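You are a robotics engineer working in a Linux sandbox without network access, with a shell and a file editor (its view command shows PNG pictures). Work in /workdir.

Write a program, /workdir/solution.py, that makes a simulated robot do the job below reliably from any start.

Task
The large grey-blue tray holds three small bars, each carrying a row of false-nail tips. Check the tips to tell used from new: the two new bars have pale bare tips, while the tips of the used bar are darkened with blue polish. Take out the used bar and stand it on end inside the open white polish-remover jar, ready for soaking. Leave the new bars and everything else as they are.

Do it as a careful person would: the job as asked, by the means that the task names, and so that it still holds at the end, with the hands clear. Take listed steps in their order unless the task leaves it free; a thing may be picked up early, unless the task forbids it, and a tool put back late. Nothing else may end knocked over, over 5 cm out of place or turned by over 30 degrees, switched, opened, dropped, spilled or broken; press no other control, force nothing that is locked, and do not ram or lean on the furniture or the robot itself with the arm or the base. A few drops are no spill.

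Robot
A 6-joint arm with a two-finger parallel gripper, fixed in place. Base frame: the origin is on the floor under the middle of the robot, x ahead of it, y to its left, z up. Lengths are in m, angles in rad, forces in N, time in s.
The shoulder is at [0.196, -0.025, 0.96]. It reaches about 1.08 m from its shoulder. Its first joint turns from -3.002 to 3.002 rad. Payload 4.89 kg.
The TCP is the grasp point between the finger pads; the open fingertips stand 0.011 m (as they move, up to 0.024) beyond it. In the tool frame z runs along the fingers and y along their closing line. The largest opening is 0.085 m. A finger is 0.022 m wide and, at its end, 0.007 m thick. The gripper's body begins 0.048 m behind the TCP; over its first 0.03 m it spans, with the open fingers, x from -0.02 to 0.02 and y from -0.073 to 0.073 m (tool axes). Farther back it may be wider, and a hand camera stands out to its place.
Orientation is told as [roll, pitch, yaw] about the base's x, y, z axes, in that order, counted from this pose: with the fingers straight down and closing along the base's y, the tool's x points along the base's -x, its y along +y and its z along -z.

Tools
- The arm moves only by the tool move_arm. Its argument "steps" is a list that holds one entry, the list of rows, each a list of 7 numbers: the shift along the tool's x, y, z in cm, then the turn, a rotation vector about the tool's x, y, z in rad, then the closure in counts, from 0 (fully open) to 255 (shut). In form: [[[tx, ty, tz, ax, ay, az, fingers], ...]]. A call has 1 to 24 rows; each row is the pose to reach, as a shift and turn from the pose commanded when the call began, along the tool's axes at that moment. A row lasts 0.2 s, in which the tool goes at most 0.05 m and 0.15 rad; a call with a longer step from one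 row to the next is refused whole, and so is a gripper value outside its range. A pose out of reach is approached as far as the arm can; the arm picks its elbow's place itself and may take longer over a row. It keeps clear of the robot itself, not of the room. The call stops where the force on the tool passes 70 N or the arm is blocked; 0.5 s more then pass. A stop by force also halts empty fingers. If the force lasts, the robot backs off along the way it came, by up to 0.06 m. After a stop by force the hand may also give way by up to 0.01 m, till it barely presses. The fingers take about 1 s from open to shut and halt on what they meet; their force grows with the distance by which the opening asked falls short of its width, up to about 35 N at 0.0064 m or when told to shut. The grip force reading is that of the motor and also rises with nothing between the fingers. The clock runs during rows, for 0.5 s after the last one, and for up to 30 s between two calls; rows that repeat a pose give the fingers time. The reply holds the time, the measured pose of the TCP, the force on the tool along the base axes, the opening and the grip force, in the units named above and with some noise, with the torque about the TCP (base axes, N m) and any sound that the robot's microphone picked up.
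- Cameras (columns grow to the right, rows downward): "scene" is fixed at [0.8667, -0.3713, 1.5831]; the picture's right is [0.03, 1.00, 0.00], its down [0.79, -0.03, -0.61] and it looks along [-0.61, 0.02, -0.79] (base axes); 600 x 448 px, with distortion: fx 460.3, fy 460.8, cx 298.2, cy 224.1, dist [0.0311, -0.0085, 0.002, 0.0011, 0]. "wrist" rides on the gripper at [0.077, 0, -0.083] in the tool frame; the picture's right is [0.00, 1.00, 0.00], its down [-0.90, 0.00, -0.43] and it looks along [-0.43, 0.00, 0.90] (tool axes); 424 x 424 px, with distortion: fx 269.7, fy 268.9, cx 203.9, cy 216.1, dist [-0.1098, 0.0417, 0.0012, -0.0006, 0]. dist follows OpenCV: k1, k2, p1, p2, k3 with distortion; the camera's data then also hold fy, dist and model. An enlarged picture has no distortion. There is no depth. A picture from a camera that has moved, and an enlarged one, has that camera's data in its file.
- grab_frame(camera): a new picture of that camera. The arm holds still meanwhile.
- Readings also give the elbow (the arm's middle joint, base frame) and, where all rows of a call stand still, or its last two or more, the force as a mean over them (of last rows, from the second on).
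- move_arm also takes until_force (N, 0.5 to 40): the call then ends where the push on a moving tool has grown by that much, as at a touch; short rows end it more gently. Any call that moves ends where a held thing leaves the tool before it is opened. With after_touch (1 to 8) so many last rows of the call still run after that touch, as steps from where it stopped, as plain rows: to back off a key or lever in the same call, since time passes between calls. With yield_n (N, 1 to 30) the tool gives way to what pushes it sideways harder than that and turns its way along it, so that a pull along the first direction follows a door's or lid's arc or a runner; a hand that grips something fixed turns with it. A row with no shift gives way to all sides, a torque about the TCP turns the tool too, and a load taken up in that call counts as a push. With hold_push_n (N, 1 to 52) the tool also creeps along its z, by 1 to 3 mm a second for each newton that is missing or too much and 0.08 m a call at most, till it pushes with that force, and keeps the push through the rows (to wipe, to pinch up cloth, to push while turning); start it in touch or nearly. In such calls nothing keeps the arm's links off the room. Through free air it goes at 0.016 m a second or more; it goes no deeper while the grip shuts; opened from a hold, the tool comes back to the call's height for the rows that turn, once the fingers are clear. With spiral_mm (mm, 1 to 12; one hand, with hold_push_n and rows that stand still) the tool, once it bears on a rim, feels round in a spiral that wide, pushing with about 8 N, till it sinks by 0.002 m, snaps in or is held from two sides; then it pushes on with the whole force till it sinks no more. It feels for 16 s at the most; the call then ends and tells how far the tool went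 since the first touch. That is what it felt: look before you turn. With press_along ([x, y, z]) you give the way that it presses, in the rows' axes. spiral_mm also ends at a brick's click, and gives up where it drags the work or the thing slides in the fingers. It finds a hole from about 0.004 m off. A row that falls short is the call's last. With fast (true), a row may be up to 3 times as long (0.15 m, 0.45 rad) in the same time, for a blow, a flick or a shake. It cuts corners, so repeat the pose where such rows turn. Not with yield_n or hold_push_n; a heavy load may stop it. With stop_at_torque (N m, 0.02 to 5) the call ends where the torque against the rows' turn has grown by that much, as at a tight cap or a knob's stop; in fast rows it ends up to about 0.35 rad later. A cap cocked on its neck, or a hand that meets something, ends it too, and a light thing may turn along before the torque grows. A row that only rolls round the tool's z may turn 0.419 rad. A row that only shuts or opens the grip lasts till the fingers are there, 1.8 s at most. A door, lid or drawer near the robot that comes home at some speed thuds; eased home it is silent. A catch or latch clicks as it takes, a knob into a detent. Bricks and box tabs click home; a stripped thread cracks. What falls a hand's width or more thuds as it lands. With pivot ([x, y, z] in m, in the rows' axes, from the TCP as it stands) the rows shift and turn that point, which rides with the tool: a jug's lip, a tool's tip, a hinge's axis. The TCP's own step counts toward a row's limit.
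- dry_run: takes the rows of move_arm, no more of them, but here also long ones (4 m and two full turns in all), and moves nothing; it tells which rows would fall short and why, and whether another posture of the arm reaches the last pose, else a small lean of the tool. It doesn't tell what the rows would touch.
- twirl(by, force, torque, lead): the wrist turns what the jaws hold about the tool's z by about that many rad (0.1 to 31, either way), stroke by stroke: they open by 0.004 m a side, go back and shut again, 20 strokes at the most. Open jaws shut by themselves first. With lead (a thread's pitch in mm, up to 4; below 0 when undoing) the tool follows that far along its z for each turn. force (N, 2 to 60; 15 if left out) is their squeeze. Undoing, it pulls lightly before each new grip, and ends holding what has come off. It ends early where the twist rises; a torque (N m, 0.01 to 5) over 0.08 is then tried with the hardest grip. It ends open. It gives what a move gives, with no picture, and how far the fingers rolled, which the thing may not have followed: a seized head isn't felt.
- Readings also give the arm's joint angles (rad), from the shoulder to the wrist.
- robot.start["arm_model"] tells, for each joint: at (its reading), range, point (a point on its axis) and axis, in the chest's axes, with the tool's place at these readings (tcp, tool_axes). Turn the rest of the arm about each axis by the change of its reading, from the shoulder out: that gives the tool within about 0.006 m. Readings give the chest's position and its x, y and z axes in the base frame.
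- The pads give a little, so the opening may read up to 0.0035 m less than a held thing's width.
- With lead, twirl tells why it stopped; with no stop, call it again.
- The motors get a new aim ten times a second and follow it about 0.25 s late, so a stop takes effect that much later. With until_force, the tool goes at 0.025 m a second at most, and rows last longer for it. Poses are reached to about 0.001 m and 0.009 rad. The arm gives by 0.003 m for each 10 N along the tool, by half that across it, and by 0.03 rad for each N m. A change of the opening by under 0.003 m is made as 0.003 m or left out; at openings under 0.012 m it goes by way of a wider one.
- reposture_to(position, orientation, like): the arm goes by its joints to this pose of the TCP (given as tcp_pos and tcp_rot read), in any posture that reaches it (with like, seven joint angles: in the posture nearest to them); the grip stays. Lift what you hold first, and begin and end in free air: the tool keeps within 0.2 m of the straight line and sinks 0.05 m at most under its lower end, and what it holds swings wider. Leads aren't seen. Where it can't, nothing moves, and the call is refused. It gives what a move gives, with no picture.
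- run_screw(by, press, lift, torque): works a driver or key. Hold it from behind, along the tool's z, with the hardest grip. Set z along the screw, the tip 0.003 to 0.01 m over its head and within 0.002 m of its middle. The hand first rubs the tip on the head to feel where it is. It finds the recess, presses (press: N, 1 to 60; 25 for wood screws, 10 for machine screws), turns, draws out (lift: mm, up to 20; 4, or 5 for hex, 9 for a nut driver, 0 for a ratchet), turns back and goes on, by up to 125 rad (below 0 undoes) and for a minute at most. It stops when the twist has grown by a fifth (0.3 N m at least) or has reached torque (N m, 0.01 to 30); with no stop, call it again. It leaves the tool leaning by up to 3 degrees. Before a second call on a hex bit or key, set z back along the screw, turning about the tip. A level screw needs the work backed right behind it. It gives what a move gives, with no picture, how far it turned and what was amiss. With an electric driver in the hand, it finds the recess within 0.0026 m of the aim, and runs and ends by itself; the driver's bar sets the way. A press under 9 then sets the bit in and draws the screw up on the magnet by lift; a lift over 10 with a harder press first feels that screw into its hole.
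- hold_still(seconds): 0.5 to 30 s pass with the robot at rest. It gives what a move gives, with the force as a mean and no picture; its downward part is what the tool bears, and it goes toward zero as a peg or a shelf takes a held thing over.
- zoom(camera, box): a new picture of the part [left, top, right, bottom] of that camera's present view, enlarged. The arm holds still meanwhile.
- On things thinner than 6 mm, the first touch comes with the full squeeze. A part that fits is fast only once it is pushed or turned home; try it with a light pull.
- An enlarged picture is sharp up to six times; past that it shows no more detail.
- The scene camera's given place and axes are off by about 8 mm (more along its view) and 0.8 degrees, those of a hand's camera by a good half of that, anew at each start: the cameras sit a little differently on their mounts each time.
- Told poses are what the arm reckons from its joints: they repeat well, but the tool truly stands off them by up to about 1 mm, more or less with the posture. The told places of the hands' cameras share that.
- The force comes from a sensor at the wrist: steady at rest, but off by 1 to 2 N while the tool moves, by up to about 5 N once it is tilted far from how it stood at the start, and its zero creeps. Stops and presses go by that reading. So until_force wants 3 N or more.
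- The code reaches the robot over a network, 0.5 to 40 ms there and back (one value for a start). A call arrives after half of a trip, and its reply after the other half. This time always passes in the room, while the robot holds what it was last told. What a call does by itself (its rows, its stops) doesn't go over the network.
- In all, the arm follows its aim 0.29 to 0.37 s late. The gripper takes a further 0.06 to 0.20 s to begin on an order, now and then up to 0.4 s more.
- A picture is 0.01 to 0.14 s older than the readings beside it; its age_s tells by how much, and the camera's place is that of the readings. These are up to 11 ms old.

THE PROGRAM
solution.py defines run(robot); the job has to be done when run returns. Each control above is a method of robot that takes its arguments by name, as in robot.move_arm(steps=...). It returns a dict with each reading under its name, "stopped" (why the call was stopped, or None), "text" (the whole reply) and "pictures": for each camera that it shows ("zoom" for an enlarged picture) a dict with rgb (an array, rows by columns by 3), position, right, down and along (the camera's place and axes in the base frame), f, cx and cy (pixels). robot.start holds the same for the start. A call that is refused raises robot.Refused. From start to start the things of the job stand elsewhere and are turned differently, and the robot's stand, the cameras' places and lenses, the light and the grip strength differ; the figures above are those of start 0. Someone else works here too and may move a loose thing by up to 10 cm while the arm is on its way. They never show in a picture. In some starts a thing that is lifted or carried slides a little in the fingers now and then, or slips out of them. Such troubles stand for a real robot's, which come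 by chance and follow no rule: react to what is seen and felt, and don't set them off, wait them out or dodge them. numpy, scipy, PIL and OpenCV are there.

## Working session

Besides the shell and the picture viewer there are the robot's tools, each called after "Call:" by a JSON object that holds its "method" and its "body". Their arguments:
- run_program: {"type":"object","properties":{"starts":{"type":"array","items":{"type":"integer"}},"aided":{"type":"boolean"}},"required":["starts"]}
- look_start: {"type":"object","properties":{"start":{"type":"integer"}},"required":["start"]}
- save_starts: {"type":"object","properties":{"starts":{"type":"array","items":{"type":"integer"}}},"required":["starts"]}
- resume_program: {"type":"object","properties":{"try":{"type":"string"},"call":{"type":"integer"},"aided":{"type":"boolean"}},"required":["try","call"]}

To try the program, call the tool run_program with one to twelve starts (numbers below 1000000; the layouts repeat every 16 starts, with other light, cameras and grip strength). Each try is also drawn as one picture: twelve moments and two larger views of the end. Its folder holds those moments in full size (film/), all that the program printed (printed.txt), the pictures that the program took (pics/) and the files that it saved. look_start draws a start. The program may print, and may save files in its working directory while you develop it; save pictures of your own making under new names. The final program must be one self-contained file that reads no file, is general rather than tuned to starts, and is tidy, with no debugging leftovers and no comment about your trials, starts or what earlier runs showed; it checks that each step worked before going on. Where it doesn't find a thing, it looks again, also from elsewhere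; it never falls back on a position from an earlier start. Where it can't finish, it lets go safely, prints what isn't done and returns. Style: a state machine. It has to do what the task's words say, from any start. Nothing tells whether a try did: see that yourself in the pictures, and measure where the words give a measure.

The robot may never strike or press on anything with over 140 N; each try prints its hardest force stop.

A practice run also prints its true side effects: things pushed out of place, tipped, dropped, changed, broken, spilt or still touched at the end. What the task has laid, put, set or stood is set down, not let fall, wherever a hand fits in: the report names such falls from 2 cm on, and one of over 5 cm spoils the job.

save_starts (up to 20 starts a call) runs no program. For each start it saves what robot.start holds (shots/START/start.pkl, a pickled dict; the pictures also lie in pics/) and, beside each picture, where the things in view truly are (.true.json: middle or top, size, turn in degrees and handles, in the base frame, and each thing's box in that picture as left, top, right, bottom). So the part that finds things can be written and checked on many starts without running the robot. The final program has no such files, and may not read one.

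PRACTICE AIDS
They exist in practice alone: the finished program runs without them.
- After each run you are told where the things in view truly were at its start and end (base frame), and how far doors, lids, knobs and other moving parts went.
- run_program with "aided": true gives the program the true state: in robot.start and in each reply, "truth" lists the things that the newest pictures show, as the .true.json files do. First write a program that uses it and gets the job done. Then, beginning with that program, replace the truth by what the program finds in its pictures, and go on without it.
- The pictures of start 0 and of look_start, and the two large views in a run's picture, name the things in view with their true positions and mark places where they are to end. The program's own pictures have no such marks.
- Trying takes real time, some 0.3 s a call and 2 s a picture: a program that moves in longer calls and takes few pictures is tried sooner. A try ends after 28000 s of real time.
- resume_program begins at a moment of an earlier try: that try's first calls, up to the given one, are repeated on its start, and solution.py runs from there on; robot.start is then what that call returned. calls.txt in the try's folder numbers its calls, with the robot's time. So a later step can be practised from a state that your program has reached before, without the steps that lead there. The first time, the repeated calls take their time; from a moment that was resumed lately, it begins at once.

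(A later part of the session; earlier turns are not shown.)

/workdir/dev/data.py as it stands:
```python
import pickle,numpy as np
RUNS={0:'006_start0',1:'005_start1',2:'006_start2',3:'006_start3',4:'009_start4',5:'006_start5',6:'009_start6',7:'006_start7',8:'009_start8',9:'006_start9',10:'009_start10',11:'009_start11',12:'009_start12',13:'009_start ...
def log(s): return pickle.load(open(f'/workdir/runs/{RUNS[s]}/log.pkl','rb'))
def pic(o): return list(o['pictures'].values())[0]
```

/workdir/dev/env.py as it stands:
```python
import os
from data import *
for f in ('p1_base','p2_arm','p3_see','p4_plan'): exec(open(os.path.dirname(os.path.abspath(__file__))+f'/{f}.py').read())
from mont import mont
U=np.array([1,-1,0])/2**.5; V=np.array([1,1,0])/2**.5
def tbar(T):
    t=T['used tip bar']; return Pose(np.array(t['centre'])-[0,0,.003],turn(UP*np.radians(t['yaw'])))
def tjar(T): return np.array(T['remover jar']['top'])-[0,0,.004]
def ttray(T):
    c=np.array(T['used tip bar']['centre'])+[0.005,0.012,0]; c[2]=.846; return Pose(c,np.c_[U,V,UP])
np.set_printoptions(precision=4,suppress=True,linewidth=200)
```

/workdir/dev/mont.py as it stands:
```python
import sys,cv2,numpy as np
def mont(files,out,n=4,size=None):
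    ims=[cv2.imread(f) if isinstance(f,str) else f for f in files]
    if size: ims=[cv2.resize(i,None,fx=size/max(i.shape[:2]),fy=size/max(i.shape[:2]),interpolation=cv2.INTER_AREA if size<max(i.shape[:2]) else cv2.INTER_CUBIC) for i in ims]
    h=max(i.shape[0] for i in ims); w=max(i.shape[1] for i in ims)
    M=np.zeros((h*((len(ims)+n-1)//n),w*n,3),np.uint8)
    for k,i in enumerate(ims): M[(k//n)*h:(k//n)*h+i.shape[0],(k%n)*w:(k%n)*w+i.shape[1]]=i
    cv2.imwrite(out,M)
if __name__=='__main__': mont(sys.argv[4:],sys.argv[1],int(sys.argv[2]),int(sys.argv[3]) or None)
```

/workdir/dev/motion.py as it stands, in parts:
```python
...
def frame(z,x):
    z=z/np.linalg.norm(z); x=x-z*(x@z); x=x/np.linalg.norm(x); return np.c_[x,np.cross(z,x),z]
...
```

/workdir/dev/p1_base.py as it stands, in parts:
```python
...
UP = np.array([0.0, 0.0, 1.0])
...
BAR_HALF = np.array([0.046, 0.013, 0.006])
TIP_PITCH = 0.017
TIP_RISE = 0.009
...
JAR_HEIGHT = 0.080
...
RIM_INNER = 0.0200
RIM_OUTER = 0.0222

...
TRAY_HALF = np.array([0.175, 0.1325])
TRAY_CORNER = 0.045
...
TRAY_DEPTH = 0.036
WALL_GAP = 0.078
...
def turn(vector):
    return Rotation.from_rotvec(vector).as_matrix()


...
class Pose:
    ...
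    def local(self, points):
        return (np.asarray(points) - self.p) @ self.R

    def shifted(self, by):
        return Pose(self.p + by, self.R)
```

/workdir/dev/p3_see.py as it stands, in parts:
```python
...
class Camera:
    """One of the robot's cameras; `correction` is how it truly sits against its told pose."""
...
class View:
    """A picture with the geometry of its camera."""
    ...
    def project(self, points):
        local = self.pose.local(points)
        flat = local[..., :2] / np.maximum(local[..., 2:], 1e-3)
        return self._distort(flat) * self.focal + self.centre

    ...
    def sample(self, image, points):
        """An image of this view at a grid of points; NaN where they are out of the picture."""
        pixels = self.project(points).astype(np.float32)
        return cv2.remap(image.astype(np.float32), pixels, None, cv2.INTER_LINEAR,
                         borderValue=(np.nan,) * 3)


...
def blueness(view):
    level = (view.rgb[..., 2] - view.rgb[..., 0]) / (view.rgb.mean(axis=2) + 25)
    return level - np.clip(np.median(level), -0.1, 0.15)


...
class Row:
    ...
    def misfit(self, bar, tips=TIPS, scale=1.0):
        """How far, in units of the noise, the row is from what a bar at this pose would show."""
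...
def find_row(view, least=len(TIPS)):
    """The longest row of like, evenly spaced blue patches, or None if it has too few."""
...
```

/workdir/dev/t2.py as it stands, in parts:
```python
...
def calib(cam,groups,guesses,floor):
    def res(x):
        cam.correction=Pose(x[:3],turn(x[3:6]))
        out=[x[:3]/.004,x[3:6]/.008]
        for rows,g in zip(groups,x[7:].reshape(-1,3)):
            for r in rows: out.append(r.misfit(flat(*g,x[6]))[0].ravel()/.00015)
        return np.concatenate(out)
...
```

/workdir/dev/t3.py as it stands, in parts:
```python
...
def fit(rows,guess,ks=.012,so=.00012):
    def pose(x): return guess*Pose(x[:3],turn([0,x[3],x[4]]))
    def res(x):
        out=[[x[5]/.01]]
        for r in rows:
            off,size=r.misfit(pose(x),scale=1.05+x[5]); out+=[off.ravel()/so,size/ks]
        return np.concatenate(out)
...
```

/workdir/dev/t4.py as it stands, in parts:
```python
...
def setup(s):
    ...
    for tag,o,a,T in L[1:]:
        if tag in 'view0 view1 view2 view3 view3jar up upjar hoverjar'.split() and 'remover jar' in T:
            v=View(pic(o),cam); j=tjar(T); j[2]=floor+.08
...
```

View /tmp/a.png

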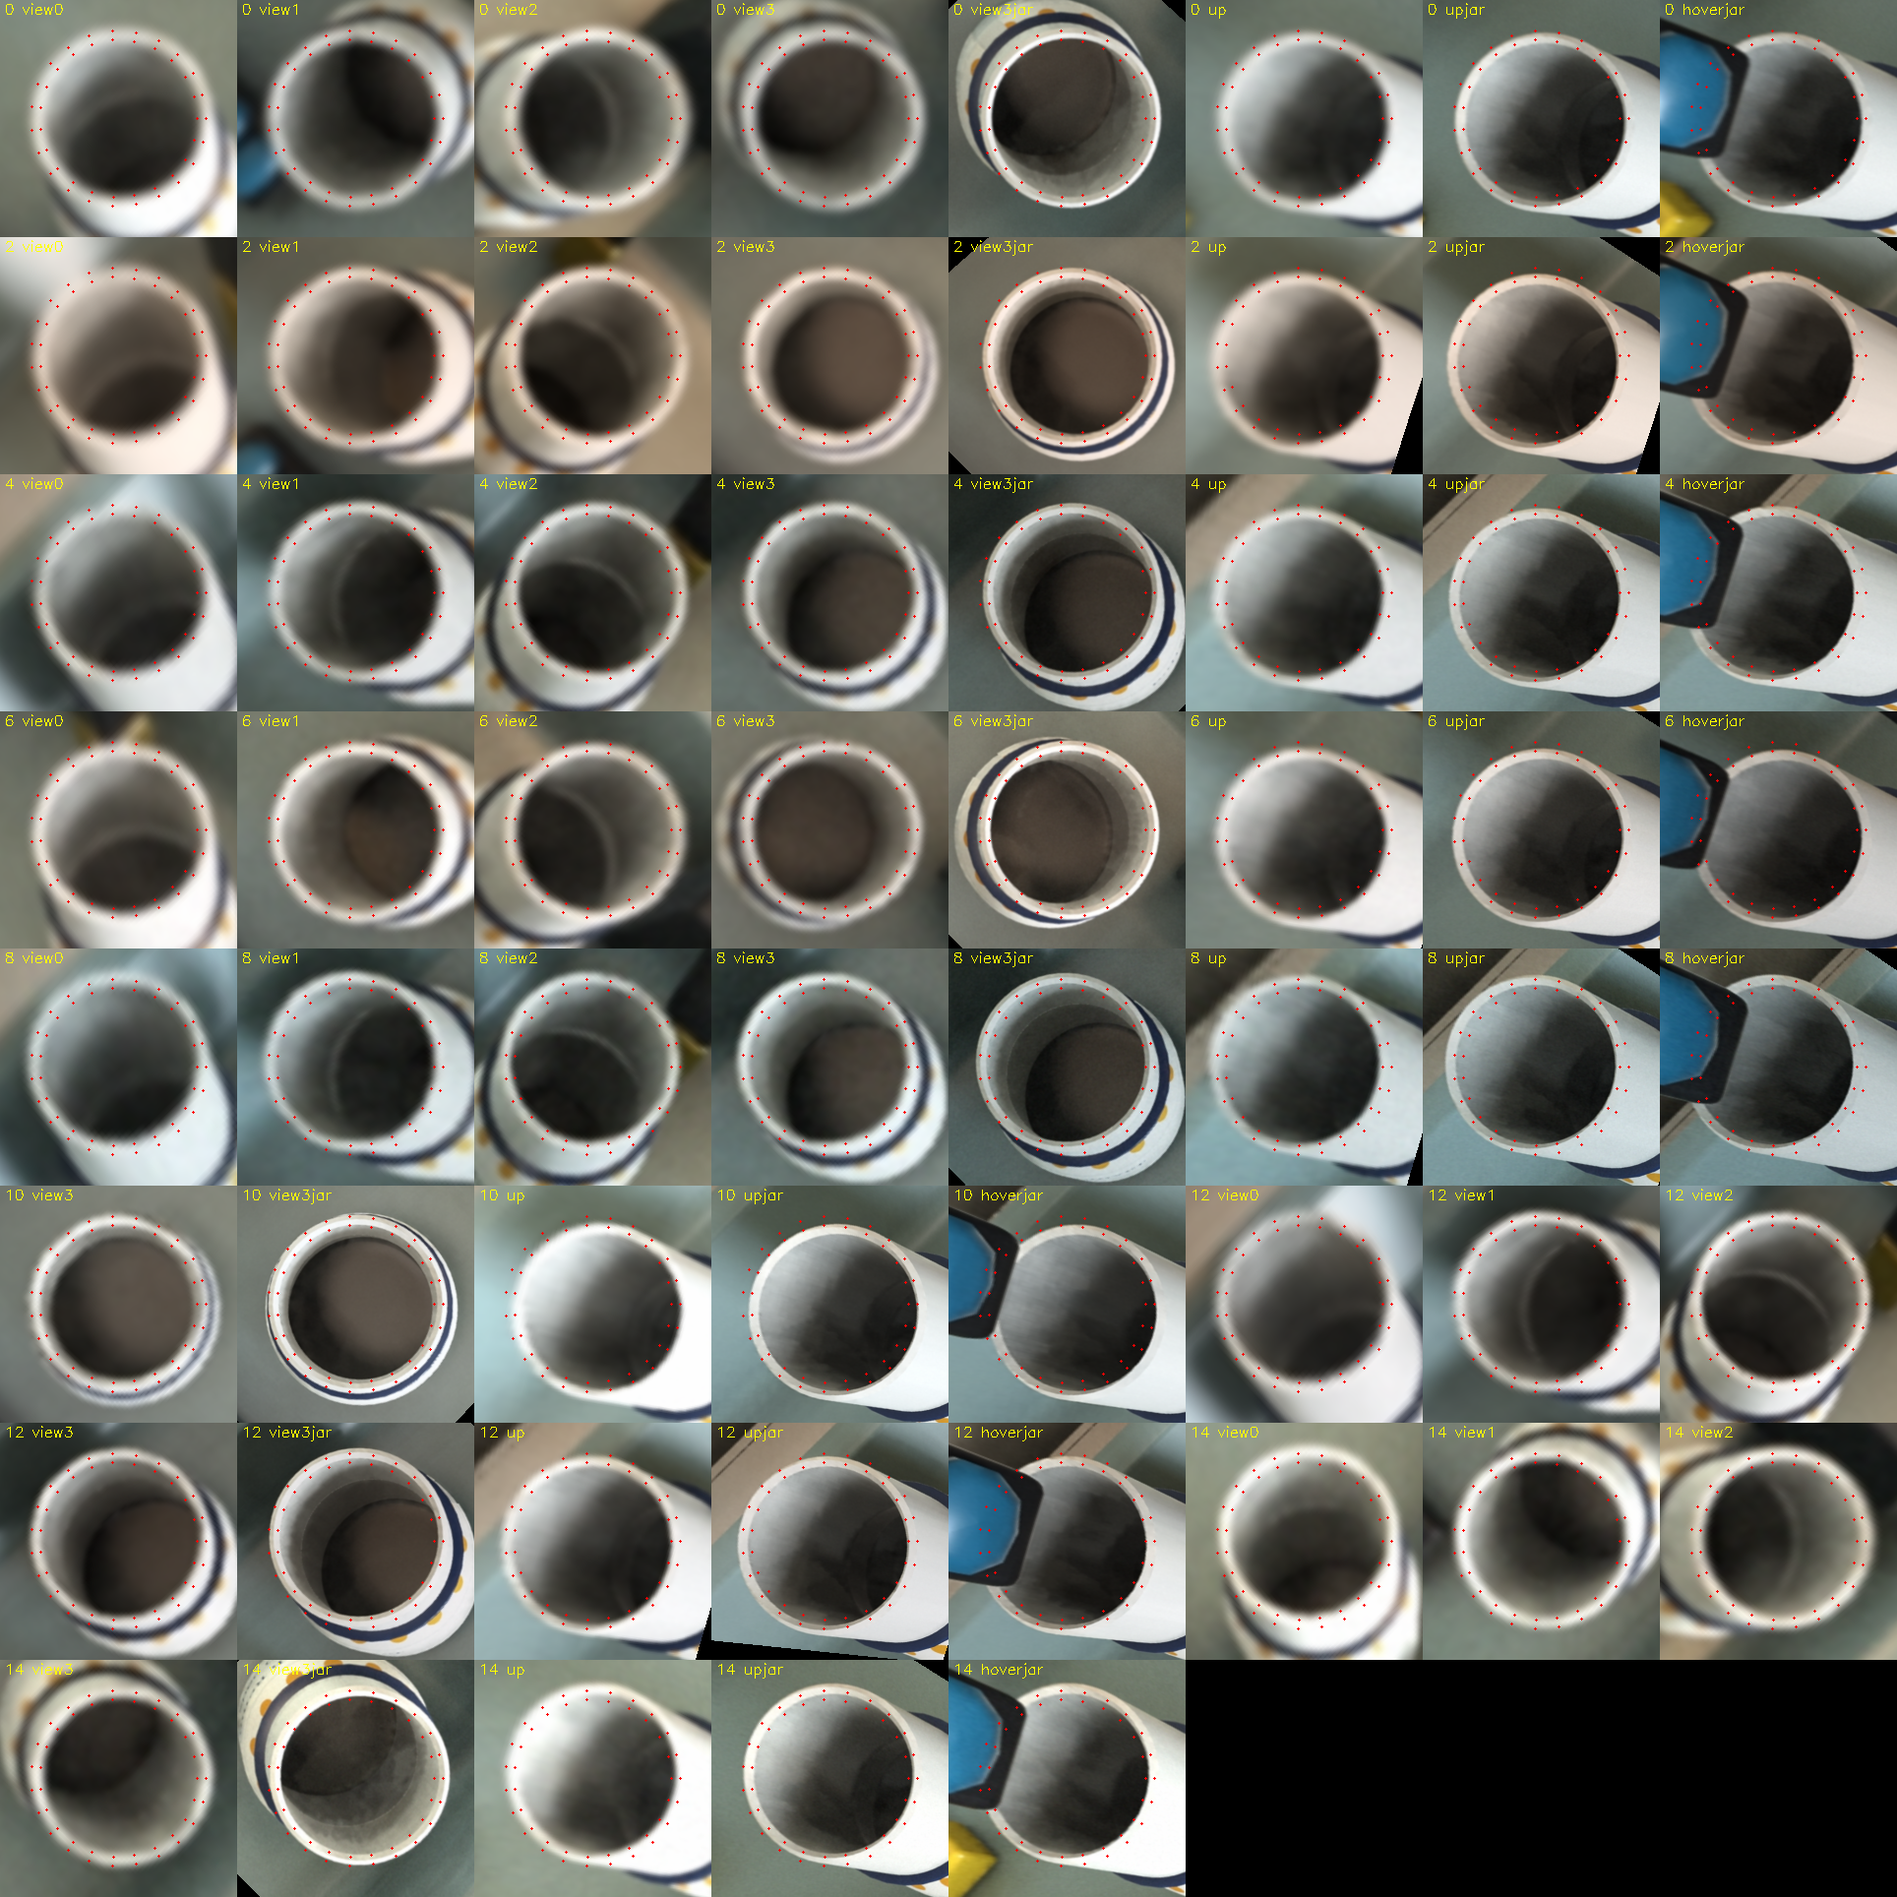

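```bash
cd /workdir/dev; cat > p3b_jar.py <<'E'
# ---------------------------------------------------------------- the jar

def level_grid(frame, half, cell):
    """A grid of points in the frame's xy plane, centred on its origin."""
    xs, ys = (np.arange(-round(h / cell), round(h / cell) + 1) * cell for h in half)
    x, y = np.meshgrid(xs, ys, indexing="ij")
    return frame(np.stack([x, y, np.zeros_like(x)], axis=-1))


def ring_kernel(cell):
    """Answers to a bright ring of the rim's size round a darker mouth."""
    radius = np.linalg.norm(level_grid(LEVEL, (0.027, 0.027), cell), axis=-1)
    kernel = 0
    for middle, weight in (((RIM_INNER + RIM_OUTER) / 2, 1.0), (RIM_INNER - 0.0012, -0.55),
                           (RIM_OUTER + 0.0012, -0.45)):
        ring = np.exp(-0.5 * ((radius - middle) / 0.0006) ** 2)
        kernel = kernel + weight * ring / ring.sum()
    return kernel


def find_rim(views, frame, half, cell):
    """Foot of the jar whose rim shows best over this part of the frame's plane, and how well."""
    grid = level_grid(frame.shifted(JAR_HEIGHT * UP), np.add(half, 0.027), cell)
    scores = []
    for view in views:
        white = view.sample(np.log(view.rgb.min(axis=2) + 40), grid)
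        hidden = np.isnan(white)
        score = cv2.filter2D(np.where(hidden, 0, white), -1, ring_kernel(cell))
        whole = ndimage.distance_transform_edt(np.pad(~hidden, 1), cell)[1:-1, 1:-1] > 0.0255
        scores.append(score * whole)
    score = np.mean(scores, axis=0)
    best = np.unravel_index(np.argmax(score), score.shape)
    return grid[best] - JAR_HEIGHT * UP, score[best], score
E
cat >> p1_base.py <<'E'
LEVEL = Pose(np.zeros(3), np.eye(3))


E
sed -i "s/'p3_see',/'p3_see','p3b_jar',/" env.py; sed -i 's/RIM_OUTER = 0.0222/RIM_OUTER = 0.0225/' p1_base.py
cat > t5.py <<'E'
from t4 import *
for s in range(16):
    cam,L,floor=setup(s); tray=ttray(L[0][3]); tray.p[2]=floor; vs=[]; out=[]
    J=[tjar(T) for _,_,_,T in L if 'remover jar' in T][0]
    def rep(tag,r,cell):
        j,sc,m=r; i=np.unravel_index(m.argmax(),m.shape); m=m.copy(); n=int(.008/cell); m[max(0,i[0]-n):i[0]+n,max(0,i[1]-n):i[1]+n]=0
        out.append('%s %s %.2f/%.2f'%(tag,np.round((j-J)[:2]*1e3,1),sc,m.max()))
    for tag,o,a,T in L[1:]:
        if tag in 'view0 view1 view2 view3'.split():
            vs.append(View(pic(o),cam)); rep(tag[-1],find_rim(vs[-1:],tray,TRAY_HALF-.04,.001),.001)
        if tag=='view3': rep('all',find_rim(vs,tray,TRAY_HALF-.04,.001),.001)
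        if tag in('above','up','upjar','hoverjar'): rep(tag,find_rim([View(pic(o),cam)],Pose(np.r_[J[:2],floor],np.eye(3)),(.015,.015),.0004),.0004)
    print(s,' | '.join(out))
E
time python3 t5.py
```

```text
0 0 [0.1 1.1] 0.29/0.05 | 1 [0.1 1.1] 0.37/0.08 | 2 [0.1 1.1] 0.35/0.08 | 3 [0.1 1.1] 0.39/0.10 | all [0.1 1.1] 0.35/0.04 | above [-4.  -4.8] 0.09/0.09 | above [0.4 1.6] 0.52/0.14 | up [1.2 1.2] 0.34/0.07 | upjar [1.2 1.2] 0.47/0.10 | hoverjar [1.2 1.2] 0.38/0.09
1 0 [-1.   1.2] 0.22/0.08 | 1 [-0.3  0.5] 0.37/0.08 | 2 [-0.3  0.5] 0.27/0.08 | 3 [-0.3  0.5] 0.40/0.08 | all [-0.3  0.5] 0.32/0.04 | above [0.  0.8] 0.43/0.13 | up [-0.4  0. ] 0.38/0.01 | upjar [0. 0.] 0.45/0.08 | hoverjar [-0.4 -0.8] 0.36/0.11
2 0 [0.1 1.4] 0.24/0.07 | 1 [0.8 0.7] 0.32/0.09 | 2 [0.1 1.4] 0.40/0.09 | 3 [0.1 1.4] 0.35/0.06 | all [0.1 1.4] 0.33/0.04 | above [0.4 1.6] 0.45/0.16 | up [ 2.  -0.8] 0.36/0.01 | upjar [ 2.4 -0.8] 0.47/0.02 | hoverjar [ 1.6 -0.8] 0.37/0.08
3 0 [0.2 0.4] 0.28/0.09 | 1 [-0.5 -0.3] 0.44/0.10 | 2 [-0.5 -0.3] 0.50/0.11 | 3 [-0.5 -0.3] 0.49/0.16 | all [-0.5 -0.3] 0.42/0.06 | above [0. 0.] 0.47/0.11 | up [0.4 0.4] 0.41/0.08 | upjar [0.4 0.4] 0.49/0.07 | hoverjar [0.4 0.4] 0.38/0.06
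4 0 [0.6 2.1] 0.30/0.09 | 1 [-0.1  1.4] 0.44/0.10 | 2 [-0.1  1.4] 0.51/0.10 | 3 [-0.1  1.4] 0.48/0.16 | all [-0.1  1.4] 0.43/0.06 | above [0.4 1.6] 0.46/0.12 | above [0.4 1.6] 0.46/0.11 | up [1.2 0. ] 0.39/0.08 | upjar [ 1.6 -0.4] 0.46/0.09 | hoverjar [ 0.8 -0.8] 0.38/0.10
5 0 [0.1 1.5] 0.40/0.12 | 1 [0.9 2.2] 0.50/0.18 | 2 [0.9 0.8] 0.45/0.13 | 3 [-0.6  0.8] 0.56/0.13 | all [0.1 1.5] 0.43/0.05 | above [ 16.8 -13.2] 0.13/0.12 | above [16.8 -0.8] 0.11/0.04 | above [0.  1.2] 0.54/0.12 | up [2.  0.4] 0.49/0.04 | upjar [2.4 0.4] 0.57/0.08 | hoverjar [2.4 0.8] 0.47/0.08
6 0 [1.  1.2] 0.34/0.08 | 1 [1.  1.2] 0.43/0.12 | 2 [1.  1.2] 0.46/0.13 | 3 [0.3 0.5] 0.48/0.07 | all [1.  1.2] 0.41/0.04 | above [0.4 0.8] 0.54/0.19 | up [2.  0.8] 0.40/0.06 | upjar [2.4 0.4] 0.48/0.07 | hoverjar [2.4 1.2] 0.43/0.05
7 0 [2.8 0.6] 0.40/0.09 | 1 [2.8 0.6] 0.43/0.11 | 2 [2.8 0.6] 0.39/0.10 | 3 [ 2.1 -0.1] 0.40/0.09 | all [2.8 0.6] 0.40/0.05 | above [3.2 1.2] 0.09/0.07 | above [-42. -42.] 0.00/0.00 | above [ -7.6 -14.8] 0.05/0.01 | up [4.4 0.8] 0.35/0.08 | upjar [4.8 0.4] 0.47/0.12 | hoverjar [4.  0.8] 0.35/0.06
8 0 [-1.8 -0.1] 0.33/0.11 | 1 [-1.8 -0.1] 0.45/0.11 | 2 [-1.1 -0.8] 0.54/0.12 | 3 [-1.1 -0.8] 0.51/0.16 | all [-1.1 -0.8] 0.45/0.05 | above [-1.2 -0.4] 0.49/0.12 | above [0. 0.] 0.42/0.07 | above [-1.2 -0.8] 0.42/0.14 | up [-0.4 -1.2] 0.40/0.07 | upjar [-0.4 -1.2] 0.46/0.07 | hoverjar [-0.4 -1.2] 0.40/0.07
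9 0 [2.3 0.9] 0.47/0.12 | 1 [2.3 0.9] 0.49/0.15 | 2 [1.6 0.2] 0.37/0.10 | 3 [1.6 0.2] 0.46/0.09 | all [1.6 0.2] 0.42/0.05 | above [ 5.6 -2.8] 0.08/0.07 | above [1.6 0.4] 0.57/0.14 | up [3.6 0. ] 0.42/0.10 | upjar [4. 0.] 0.47/0.12 | hoverjar [3.6 0.4] 0.41/0.09
10 0 [1.2 2.1] 0.36/0.11 | 1 [0.5 1.4] 0.44/0.12 | 2 [ 0.5 -0. ] 0.50/0.09 | 3 [-0.2  0.7] 0.42/0.07 | all [-0.2  0.7] 0.40/0.05 | above [0.4 0.4] 0.53/0.15 | above [0.  0.4] 0.52/0.15 | up [2.  2.4] 0.42/0.06 | upjar [2.4 2.4] 0.53/0.08 | hoverjar [2.4 2.8] 0.41/0.05
11 0 [-1.8  1.2] 0.27/0.09 | 1 [-1.8  1.2] 0.44/0.14 | 2 [-1.8  1.2] 0.53/0.12 | 3 [-1.8  1.2] 0.50/0.14 | all [-1.8  1.2] 0.44/0.05 | above [-1.2  1.2] 0.48/0.11 | up [0.4 0. ] 0.42/0.07 | upjar [0.4 0. ] 0.48/0.07 | hoverjar [0.8 0. ] 0.45/0.07
12 0 [-0.3  0.5] 0.30/0.09 | 1 [-1.   1.2] 0.48/0.09 | 2 [-0.3  0.5] 0.54/0.13 | 3 [-1.   1.2] 0.53/0.17 | all [-1.   1.2] 0.46/0.06 | above [-0.8  0.8] 0.49/0.12 | up [1.2 0. ] 0.43/0.03 | upjar [ 1.6 -0.4] 0.45/0.08 | hoverjar [1.2 0. ] 0.39/0.06
13 0 [-0.2  1.3] 0.43/0.09 | 1 [-0.2  1.3] 0.48/0.13 | 2 [-0.2 -0.1] 0.51/0.10 | 3 [-0.2 -0.1] 0.57/0.09 | all [0.5 0.6] 0.47/0.05 | above [ 0.  -0.4] 0.14/0.07 | above [0.  0.8] 0.59/0.12 | up [0.8 1.2] 0.43/0.07 | upjar [0.8 0.8] 0.49/0.07 | hoverjar [0.8 1.2] 0.41/0.09
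14 0 [-1.2  1.2] 0.38/0.09 | 1 [-1.2  1.2] 0.44/0.10 | 2 [-1.2  1.2] 0.50/0.08 | 3 [-0.5  0.5] 0.46/0.11 | all [-1.2  1.2] 0.44/0.05 | above [-0.8  1.6] 0.59/0.21 | above [-1.2  1.2] 0.56/0.20 | above [-1.2  1.2] 0.55/0.17 | up [-1.2  1.2] 0.35/0.07 | upjar [-0.8  1.2] 0.46/0.07 | hoverjar [-0.8  0.8] 0.42/0.09
15 0 [0.3 1.5] 0.34/0.11 | 1 [-0.4  0.8] 0.42/0.11 | 2 [0.3 0.1] 0.42/0.08 | 3 [0.3 0.1] 0.32/0.08 | all [0.3 0.1] 0.35/0.05 | above [-0.4  0.4] 0.47/0.14 | up [1.2 0.4] 0.40/0.07 | upjar [1.2 0. ] 0.51/0.10 | hoverjar [1.2 0.4] 0.43/0.09
real	0m4.611s
user	0m4.680s
sys	0m0.147s
```

```bash
cd /workdir/dev; cat > p3c_tray.py <<'E'
# ---------------------------------------------------------------- the tray

def spot_polish(view):
    """Pixel boxes round the polish-blue patches that lie on something black, the likeliest first."""
    brightness = view.rgb.mean(axis=2)
    polish = (blueness(view) > 0.3) & (view.rgb[..., 1] - view.rgb[..., 0] > 0.22 * (brightness + 25))
    polish = cv2.morphologyEx(polish.astype(np.uint8), cv2.MORPH_OPEN, np.ones((2, 2))) > 0
    labels, _ = ndimage.label(ndimage.maximum_filter(polish, 5) | ndimage.grey_closing(polish, 15))
    spots = []
    for label, (rows, columns) in enumerate(ndimage.find_objects(labels), 1):
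        patch = labels == label
        blue, beside = brightness[patch & polish], brightness[patch & ~polish]
        if len(blue) >= 30:
            black = np.mean(beside < 0.6 * np.median(blue))
            box = np.array([[columns.start, rows.start], [columns.stop, rows.stop]])
            margin = 8 + 0.15 * np.ptp(box, axis=0).max()
            spots.append((black * min(len(blue), 200), box + [[-margin], [margin]]))
    return [box for score, box in sorted(spots, key=lambda spot: -spot[0]) if score > 0]


def tray_inset(x, y):
    """How far inside the tray's outline a point of the tray's frame lies."""
    dx, dy = np.abs(x) - TRAY_HALF[0] + TRAY_CORNER, np.abs(y) - TRAY_HALF[1] + TRAY_CORNER
    return (TRAY_CORNER - np.hypot(np.maximum(dx, 0), np.maximum(dy, 0))
            - np.minimum(np.maximum(dx, dy), 0))


def greenness(view):
    return (view.rgb[..., 1] - view.rgb[..., 0]) / (view.rgb.mean(axis=2) + 25)


def find_tray(views, guess, reach, angles, cell):
    """The tray's frame within this reach and these turns of the guess, and how well it shows."""
    half = np.hypot(*TRAY_HALF)
    grid = level_grid(guess.shifted(TRAY_DEPTH * UP), (half + reach,) * 2, cell)
    near = level_grid(guess, (0.08, 0.08), 0.004)
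    slopes = 0
    for view in views:
        colour = greenness(view)
        own = np.nanmedian(view.sample(colour, near))
        flat = view.sample(np.clip((colour - own) / 0.1, -1, 0.5), grid)
        slopes = slopes + np.nan_to_num(np.gradient(flat)) / len(views)
    best = (0.0, guess)
    for angle in angles:
        x, y, _ = np.moveaxis(level_grid(Pose(np.zeros(3), turn(-angle * UP)), (half, half), cell), 2, 0)
        normals = np.array(np.gradient(np.tanh(tray_inset(x, y) / (1.5 * cell))))
        normals /= np.hypot(*normals).sum()
        score = sum(cv2.matchTemplate(slope.astype(np.float32), normal.astype(np.float32), cv2.TM_CCORR)
                    for slope, normal in zip(slopes, normals))
        index = np.unravel_index(np.argmax(score), score.shape)
        if score[index] > best[0]:
            shift = (index - (np.array(score.shape) - 1) / 2) * cell
            best = (score[index], guess * Pose(np.r_[shift, 0], turn(angle * UP)))
    return best[1], best[0]


def facing_room(view, tray):
    """The tray's frame with its y axis pointing away from the pale wall behind it."""
    frames = [tray, tray * Pose(np.zeros(3), turn(np.pi * UP))]
    strip = level_grid(Pose(np.array([0, -TRAY_HALF[1] - 2 * WALL_GAP, 0]), np.eye(3)), (0.15, WALL_GAP), 0.01)
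    paleness = [np.nan_to_num(view.sample(view.rgb.min(axis=2), frame(strip))).mean() for frame in frames]
    return frames[np.argmax(paleness)], paleness


def rough_place(row):
    """The point of the tray's floor under a level row of tips, judged by their spacing."""
    rays = row.rays @ row.view.pose.R.T
    steps = rays / -rays[:, 2:]
    drop = TIP_PITCH * (len(steps) - 1) / np.linalg.norm(steps[-1] - steps[0])
    return row.view.pose.p + drop * steps.mean(axis=0) - (TIP_RISE + BAR_HALF[2]) * UP
E
sed -i "s/'p3b_jar',/'p3b_jar','p3c_tray',/" env.py
cat > t6.py <<'E'
from t4 import *
import time
for s in range(16):
    cam,L,floor=setup(s); tray=ttray(L[0][3]); sc=Camera(None,'scene'); b=tbar(L[0][3])
    v=View(L[0][1]['pictures']['scene'],sc); boxes=spot_polish(v); q=v.project(b.p)
    rank=[k for k,bx in enumerate(boxes) if (bx[0]<q).all() and (q<bx[1]).all()]
    row=find_row(View(pic(L[1][1]),sc),3); p=rough_place(row); t0=time.time()
    T,score=find_tray([v],Pose(p,np.eye(3)),.14,np.radians(np.arange(0,180,3)),.004); T,pale=facing_room(v,T)
    t1=time.time()
    vs=[View(pic(o),cam) for tag,o,a,_ in L if tag in 'view0 view1 view2 view3'.split()]
    G=Pose(np.r_[T.p[:2],floor],T.R)
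    T2,score2=find_tray(vs,G,.04,np.radians(np.arange(-6,6.1,.5)),.0015)
    e=lambda T:'%s %.1f'%(np.round(tray.local(T.p)*1e3),np.degrees(np.arctan2((tray.R.T@T.R)[1,0],(tray.R.T@T.R)[0,0])))
    print(s,rank,len(boxes),np.round(1e3*(p-b.p+[0,0,.006])),e(T),'%.3f'%score,np.round(pale),'| wrist',e(T2),'%.3f'%score2,'%.1f %.1f'%(t1-t0,time.time()-t1))
    bad=[]
    for tag,o,a,TT in L[1:]:
        if 'wrist' in o['pictures'] and tag not in('in','released','end'):
            v=View(pic(o),cam); boxes=spot_polish(v); q=v.project(np.array(TT['used tip bar']['centre']))
            rank=[k for k,bx in enumerate(boxes) if (bx[0]<q).all() and (q<bx[1]).all()]
            if rank[:1]!=[0]: bad.append((tag,rank))
    print('     ',bad)
E
time python3 t6.py
```

```text
0 [0] 3 [-3. -7. 13.] [ 5. -5. 13.] -0.0 0.193 [  3. 163.] | wrist [1. 1. 1.] -1.0 0.148 0.2 0.2
      [('view2', [1])]
1 [0] 3 [-0.  8.  3.] [5. 5. 3.] -0.0 0.131 [ 28. 134.] | wrist [-3.  2. -1.] -0.5 0.136 0.2 0.2
      [('view3', [1])]
2 [1] 5 [ -3. -16.   5.] [ 14. -14.   5.] -0.0 0.155 [22. 58.] | wrist [-2.  2. -0.] -1.5 0.125 0.2 0.2
      []
3 [0] 3 [ 9.  3. -0.] [ 6. 11. -0.] -0.0 0.157 [  6. 170.] | wrist [-1.  0.  0.] -1.0 0.132 0.2 0.2
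      []
4 [2] 6 [-0.  3. -7.] [-0.  4. -7.] -0.0 0.259 [ 97. 183.] | wrist [-0. -0.  1.] -0.5 0.138 0.2 0.2
      []
5 [0] 2 [-8.  5.  5.] [-7.  0.  5.] -0.0 0.194 [ 10. 135.] | wrist [-2.  0.  0.] -1.5 0.133 0.2 0.2
      [('view2', [1]), ('shut', []), ('lift', [])]
6 [1] 2 [ 3. -3.  5.] [6. 2. 5.] -0.0 0.189 [  1. 183.] | wrist [-1.  1.  0.] -1.0 0.136 0.2 0.2
      []
7 [1] 3 [-20.  -5.  -7.] [ -8. -16.  -7.] -0.0 0.272 [ 11. 143.] | wrist [-1.  1. -0.] -2.5 0.134 0.2 0.2
      []
8 [1] 2 [19. -1.  3.] [16. 15.  3.] -3.0 0.206 [  0. 181.] | wrist [-3. -1.  0.] -1.0 0.125 0.2 0.2
      [('view2', [1]), ('near', [1]), ('lift2', [1])]
9 [3] 6 [13.  6. 13.] [ 1. 21. 13.] -3.0 0.145 [ 63. 186.] | wrist [2. 2. 1.] -2.0 0.148 0.2 0.2
      [('view2', [1])]
10 [1] 3 [ -6.   2. -13.] [ -0.  -3. -13.] -0.0 0.131 [ 27. 173.] | wrist [-2.  1.  1.] -1.0 0.137 0.2 0.2
      [('view2', [1])]
11 [3] 6 [-10.  -5.  -9.] [-1. -3. -9.] -0.0 0.213 [ 56. 169.] | wrist [-3.  0. -0.] -1.0 0.128 0.2 0.2
      []
12 [0] 4 [ -7. -16.  12.] [ 11. -17.  12.] 180.0 0.148 [28. 18.] | wrist [-1. -0.  0.] 179.0 0.136 0.2 0.3
      [('view2', [1])]
13 [0] 2 [-4. -8.  2.] [ 5. -6.  2.] -0.0 0.203 [  0. 205.] | wrist [-1.  1.  1.] -0.5 0.148 0.2 0.2
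      [('view2', [1])]
14 [0] 4 [ 3. -3. -8.] [12.  2. -8.] -0.0 0.184 [28. 62.] | wrist [-3.  1. -1.] -0.0 0.134 0.2 0.2
      [('view2', [1])]
15 [0] 1 [ 15.  12. -12.] [  2.  12. -12.] -0.0 0.261 [  0. 211.] | wrist [-1.  0.  0.] -1.0 0.136 0.2 0.2
      [('view2', [1])]
real	0m11.672s
user	0m11.653s
sys	0m0.225s
```

```bash
cd /workdir/dev; python3 - <<'E'
import re
s=open('p3c_tray.py').read()
a=s.index('def facing_room'); b=s.index('def rough_place')
s=s[:a]+'''def facing_room(view, tray):
    """The tray's frame, turned so that its y axis points away from the pale wall beside it."""
    behind = -TRAY_HALF[1] - WALL_GAP
    wall = level_grid(Pose(np.array([0, behind, 0.12]), turn([np.pi / 2, 0, 0])), (0.2, 0.1), 0.01)

    def paleness(frame):
        seen = view.sample(view.rgb.min(axis=2), frame(wall))
        seen = seen[~np.isnan(seen)]
        in_front = frame.local(view.pose.p)[1] > behind
        return np.mean(seen) if in_front and len(seen) > 20 else 0

    return max([tray, tray * Pose(np.zeros(3), turn(np.pi * UP))], key=paleness), [paleness(f) for f in [tray, tray * Pose(np.zeros(3), turn(np.pi * UP))]]


'''+s[b:]
s=s.replace("black = np.mean(beside < 0.6 * np.median(blue))","black = np.mean(beside < 0.7 * np.median(blue))").replace("spots.append((black * min(len(blue), 200),","spots.append((black * min(len(blue), 100) * (len(blue) < 0.75 * patch.sum()),")
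open('p3c_tray.py','w').write(s)
s=open('t2.py').read()
s=s.replace("for r in rows: out.append(r.misfit(flat(*g,x[6]))[0].ravel()/.00015)","for r in rows:\n                off=r.misfit(flat(*g,x[6]))[0]; out+=[(off-off.mean(0)).ravel()/.00015,off.mean(0)/.0005]")
open('t2.py','w').write(s)
E
python3 t6.py; python3 t3.py | grep hoverbar; python3 t5.py | sed 's/.*| all/all/'
```

```text
0 [0] 2 [-3. -7. 13.] [ 5. -5. 13.] -0.0 0.193 [  0. 175.] | wrist [-1.  1.  0.] -0.5 0.140 0.2 0.2
      []
1 [0] 3 [-0.  8.  3.] [5. 5. 3.] -0.0 0.131 [ 67. 246.] | wrist [-3.  2.  0.] -0.5 0.136 0.2 0.3
      []
2 [0] 3 [ -3. -16.   5.] [ 14. -14.   5.] -0.0 0.155 [  0. 223.] | wrist [-2.  2.  0.] -0.5 0.125 0.2 0.3
      []
3 [0] 3 [ 9.  3. -0.] [ 6. 11. -0.] -0.0 0.157 [  0. 208.] | wrist [-1.  2.  1.] -1.0 0.134 0.2 0.3
      []
4 [1] 6 [-0.  3. -7.] [-0.  4. -7.] -0.0 0.259 [  0. 201.] | wrist [-0.  1.  1.] -1.0 0.136 0.2 0.3
      []
5 [0] 2 [-8.  5.  5.] [-7.  0.  5.] -0.0 0.194 [  0. 212.] | wrist [-2. -1. -1.] -0.5 0.133 0.2 0.2
      [('near', [1]), ('shut', []), ('lift', [])]
6 [0] 1 [ 3. -3.  5.] [6. 2. 5.] -0.0 0.189 [  0. 196.] | wrist [-1.  1.  0.] -0.5 0.131 0.2 0.2
      []
7 [0] 2 [-20.  -5.  -7.] [ -8. -16.  -7.] -0.0 0.272 [  0. 158.] | wrist [-2.  1. -1.] -1.0 0.134 0.2 0.2
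      []
8 [1] 2 [19. -1.  3.] [16. 15.  3.] -3.0 0.206 [  0. 214.] | wrist [-3. -1. -0.] -0.5 0.126 0.2 0.3
      [('near', [1]), ('lift2', [1])]
9 [1] 4 [13.  6. 13.] [ 1. 21. 13.] -3.0 0.145 [  0. 213.] | wrist [-0.  0. -1.] -0.5 0.140 0.2 0.3
      []
10 [1] 3 [ -6.   2. -13.] [ -0.  -3. -13.] -0.0 0.131 [ 48. 239.] | wrist [-2.  1.  0.] -0.5 0.135 0.2 0.2
      []
11 [1] 3 [-10.  -5.  -9.] [-1. -3. -9.] -0.0 0.213 [  0. 199.] | wrist [-3.  0. -0.] -0.5 0.133 0.2 0.2
      []
12 [0] 4 [ -7. -16.  12.] [ 11. -17.  12.] -0.0 0.148 [ 62. 201.] | wrist [-2. -0.  0.] -0.5 0.138 0.2 0.3
      []
13 [0] 1 [-4. -8.  2.] [ 5. -6.  2.] -0.0 0.203 [  0. 226.] | wrist [-1.  1.  1.] -0.5 0.140 0.2 0.2
      []
14 [0] 3 [ 3. -3. -8.] [12.  2. -8.] -0.0 0.184 [  0. 214.] | wrist [-3.  1. -1.] -0.0 0.134 0.2 0.2
      [('at', []), ('shut', [])]
15 [0] 1 [ 15.  12. -12.] [  2.  12. -12.] -0.0 0.261 [  0. 233.] | wrist [-1.  0. -0.] -0.5 0.131 0.2 0.2
      []
0 hoverbar err(tool) [0.5 0.5 0.1] tilt 90.7 true 90 [0.937, 1.029] side -0.1 cost 7.9 k 0.030
1 hoverbar err(tool) [0.8 0.5 0.2] tilt 90.5 true 90 [0.937, 1.029] side 0.2 cost 5.2 k 0.009
2 hoverbar err(tool) [ 0.8 -0.2  0.2] tilt 90.6 true 90 [0.935, 1.028] side 0.0 cost 5.6 k 0.011
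3 hoverbar err(tool) [ 0.7 -0.1 -0.4] tilt 95.0 true 94 [0.936, 1.029] side -0.2 cost 7.9 k 0.017
4 hoverbar err(tool) [ 0.3  0.2 -0.6] tilt 90.6 true 90 [0.936, 1.028] side -0.0 cost 5.2 k 0.013
5 hoverbar err(tool) [ 0.2 -0.2  2.1] tilt 93.1 true 93 [0.935, 1.028] side -0.2 cost 5.5 k 0.014
6 hoverbar err(tool) [0.2 0.2 0.2] tilt 97.1 true 96 [0.932, 1.025] side 0.1 cost 7.6 k 0.026
7 hoverbar err(tool) [0.6 1.3 1. ] tilt 90.3 true 90 [0.937, 1.03] side -0.6 cost 7.2 k 0.019
8 hoverbar err(tool) [-0.5 -0.8  1.5] tilt 89.9 true 90 [0.934, 1.027] side 0.4 cost 5.0 k 0.009
9 hoverbar err(tool) [-0.   1.   0.8] tilt 90.7 true 90 [0.936, 1.028] side -0.6 cost 6.0 k 0.019
10 hoverbar err(tool) [0.4 0.4 0.9] tilt 94.7 true 94 [0.935, 1.028] side -0.2 cost 6.6 k 0.019
11 hoverbar err(tool) [-0.1 -0.2 -0.2] tilt 93.0 true 92 [0.935, 1.028] side -0.4 cost 5.7 k 0.013
12 hoverbar err(tool) [-0.3  0.2  0.5] tilt 90.5 true 90 [0.935, 1.027] side 0.8 cost 4.5 k 0.009
13 hoverbar err(tool) [ 0.   0.4 -0.7] tilt 90.8 true 90 [0.936, 1.028] side 0.3 cost 5.2 k 0.013
14 hoverbar err(tool) [ 1.2 -0.1  0.2] tilt 90.3 true 90 [0.936, 1.029] side -0.0 cost 5.4 k 0.015
15 hoverbar err(tool) [-0.4 -0.1  0.7] tilt 90.9 true 90 [0.936, 1.028] side -0.5 cost 6.5 k 0.014
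all [0.1 1.1] 0.34/0.04 | above [-4.4 -5.2] 0.09/0.09 | above [-0.4  1.2] 0.52/0.14 | up [0.  1.2] 0.34/0.07 | upjar [0.4 1.2] 0.47/0.10 | hoverjar [0.4 1.2] 0.38/0.09
all [-0.3  0.5] 0.32/0.04 | above [0.  0.4] 0.43/0.13 | up [-0.4  2. ] 0.39/0.02 | upjar [0. 2.] 0.47/0.07 | hoverjar [0.  1.6] 0.38/0.09
all [ 0.1 -0. ] 0.33/0.04 | above [0.4 0. ] 0.44/0.16 | up [0.4 1.2] 0.37/0.01 | upjar [0.8 1.2] 0.48/0.01 | hoverjar [0.4 1.2] 0.39/0.06
all [-0.5 -0.3] 0.40/0.06 | above [-0.4 -0.8] 0.47/0.13 | up [0.4 2.4] 0.42/0.04 | upjar [0.8 2. ] 0.50/0.06 | hoverjar [0.8 2.4] 0.40/0.05
all [0.6 0.7] 0.40/0.06 | above [0.  0.4] 0.46/0.12 | above [0.  0.4] 0.46/0.11 | up [1.2 1.6] 0.40/0.07 | upjar [1.2 1.2] 0.47/0.08 | hoverjar [0.8 1.2] 0.40/0.08
all [-0.6 -0.6] 0.46/0.05 | above [ 16.8 -14. ] 0.17/0.13 | above [16.  -2.4] 0.12/0.04 | above [-1.2 -0.8] 0.53/0.13 | up [-1.2 -0.4] 0.47/0.02 | upjar [-0.8 -0.4] 0.55/0.09 | hoverjar [-0.4  0. ] 0.45/0.08
all [0.3 0.5] 0.42/0.05 | above [0.4 0.4] 0.53/0.18 | up [0.4 0.4] 0.40/0.07 | upjar [0.4 0.4] 0.48/0.07 | hoverjar [0.8 0.8] 0.42/0.06
all [1.4 0.6] 0.40/0.05 | above [1.6 1.2] 0.09/0.07 | above [-42. -42.] 0.00/0.00 | above [-11.2 -16.8] 0.06/0.02 | up [1.6 0.4] 0.35/0.08 | upjar [1.6 0. ] 0.47/0.11 | hoverjar [1.6 0. ] 0.36/0.06
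all [-1.1 -0.8] 0.43/0.05 | above [-1.2 -1.6] 0.48/0.12 | above [ 0.  -0.4] 0.41/0.07 | above [-0.4 -1.6] 0.42/0.13 | up [-2.  -0.8] 0.40/0.07 | upjar [-1.6 -1.2] 0.45/0.07 | hoverjar [-1.6 -1.2] 0.39/0.07
all [0.1 0.2] 0.45/0.05 | above [ 3.6 -2.8] 0.08/0.07 | above [-1.2  0.4] 0.57/0.15 | up [ 0.  -0.8] 0.42/0.08 | upjar [ 0.4 -0.8] 0.46/0.10 | hoverjar [ 0.4 -0.8] 0.41/0.09
all [-0.2  0.7] 0.40/0.05 | above [0.4 0. ] 0.53/0.14 | above [0.4 0. ] 0.51/0.15 | up [0.8 1.6] 0.42/0.07 | upjar [1.2 1.2] 0.53/0.10 | hoverjar [1.2 1.6] 0.41/0.06
all [-1.   0.5] 0.43/0.05 | above [-0.8  0. ] 0.47/0.12 | up [-1.2  0.8] 0.42/0.07 | upjar [-0.8  0.8] 0.48/0.07 | hoverjar [-0.8  0.8] 0.44/0.06
all [-0.3  0.5] 0.46/0.05 | above [-0.4 -0.4] 0.48/0.13 | up [0.  0.4] 0.43/0.04 | upjar [0.  0.4] 0.45/0.08 | hoverjar [0.  0.8] 0.40/0.06
all [-0.2 -0.1] 0.47/0.05 | above [-0.8 -0.4] 0.14/0.07 | above [-0.4  0.4] 0.59/0.12 | up [0.8 1.2] 0.43/0.06 | upjar [0.8 1.2] 0.50/0.07 | hoverjar [0.8 1.6] 0.42/0.08
all [-1.2  1.2] 0.45/0.05 | above [-0.8  1.6] 0.59/0.21 | above [-0.8  1.6] 0.57/0.20 | above [-1.2  1.2] 0.56/0.17 | up [-1.2  1.6] 0.36/0.06 | upjar [-0.8  1.6] 0.46/0.07 | hoverjar [-0.8  1.2] 0.42/0.09
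all [0.3 0.1] 0.36/0.05 | above [-0.4  0. ] 0.47/0.14 | up [-0.4 -0.4] 0.40/0.07 | upjar [-0.4 -0.4] 0.50/0.09 | hoverjar [ 0.  -0.4] 0.42/0.10
```

```bash
cd /workdir/dev; cat > t7.py <<'E'
from t4 import *
import sys
ims=[]
for s in (2,5,8,10):
    cam,L,floor=setup(s); tray=ttray(L[0][3]); tray.p[2]=floor
    for tag,o,a,T in L:
        if tag in 'view0 view1 view2 view3'.split():
            v=View(pic(o),cam); g=level_grid(tray.shifted(.02*UP),(.2,.16),.0012)
            near=level_grid(tray,TRAY_HALF-.04,.004)
            rgb=v.rgb; own=np.nanmedian(v.sample(rgb,near),(0,1)); n=rgb/own
            B=n.mean(2); G=(n[...,1]-n[...,0])/(B+.25); Y=(n[...,1]-n[...,2])/(B+.25)
            f=lambda x: cv2.cvtColor(np.clip(np.nan_to_num(v.sample(x,g)),0,255).astype(np.uint8),cv2.COLOR_GRAY2BGR)
            ims+= [np.clip(np.nan_to_num(v.sample(n*120,g)),0,255).astype(np.uint8)[...,::-1],cv2.applyColorMap(f(128+G*600),cv2.COLORMAP_TURBO)]
mont(ims,'/tmp/a.png',8)
E
python3 t7.py
```

```text
(no output)
```

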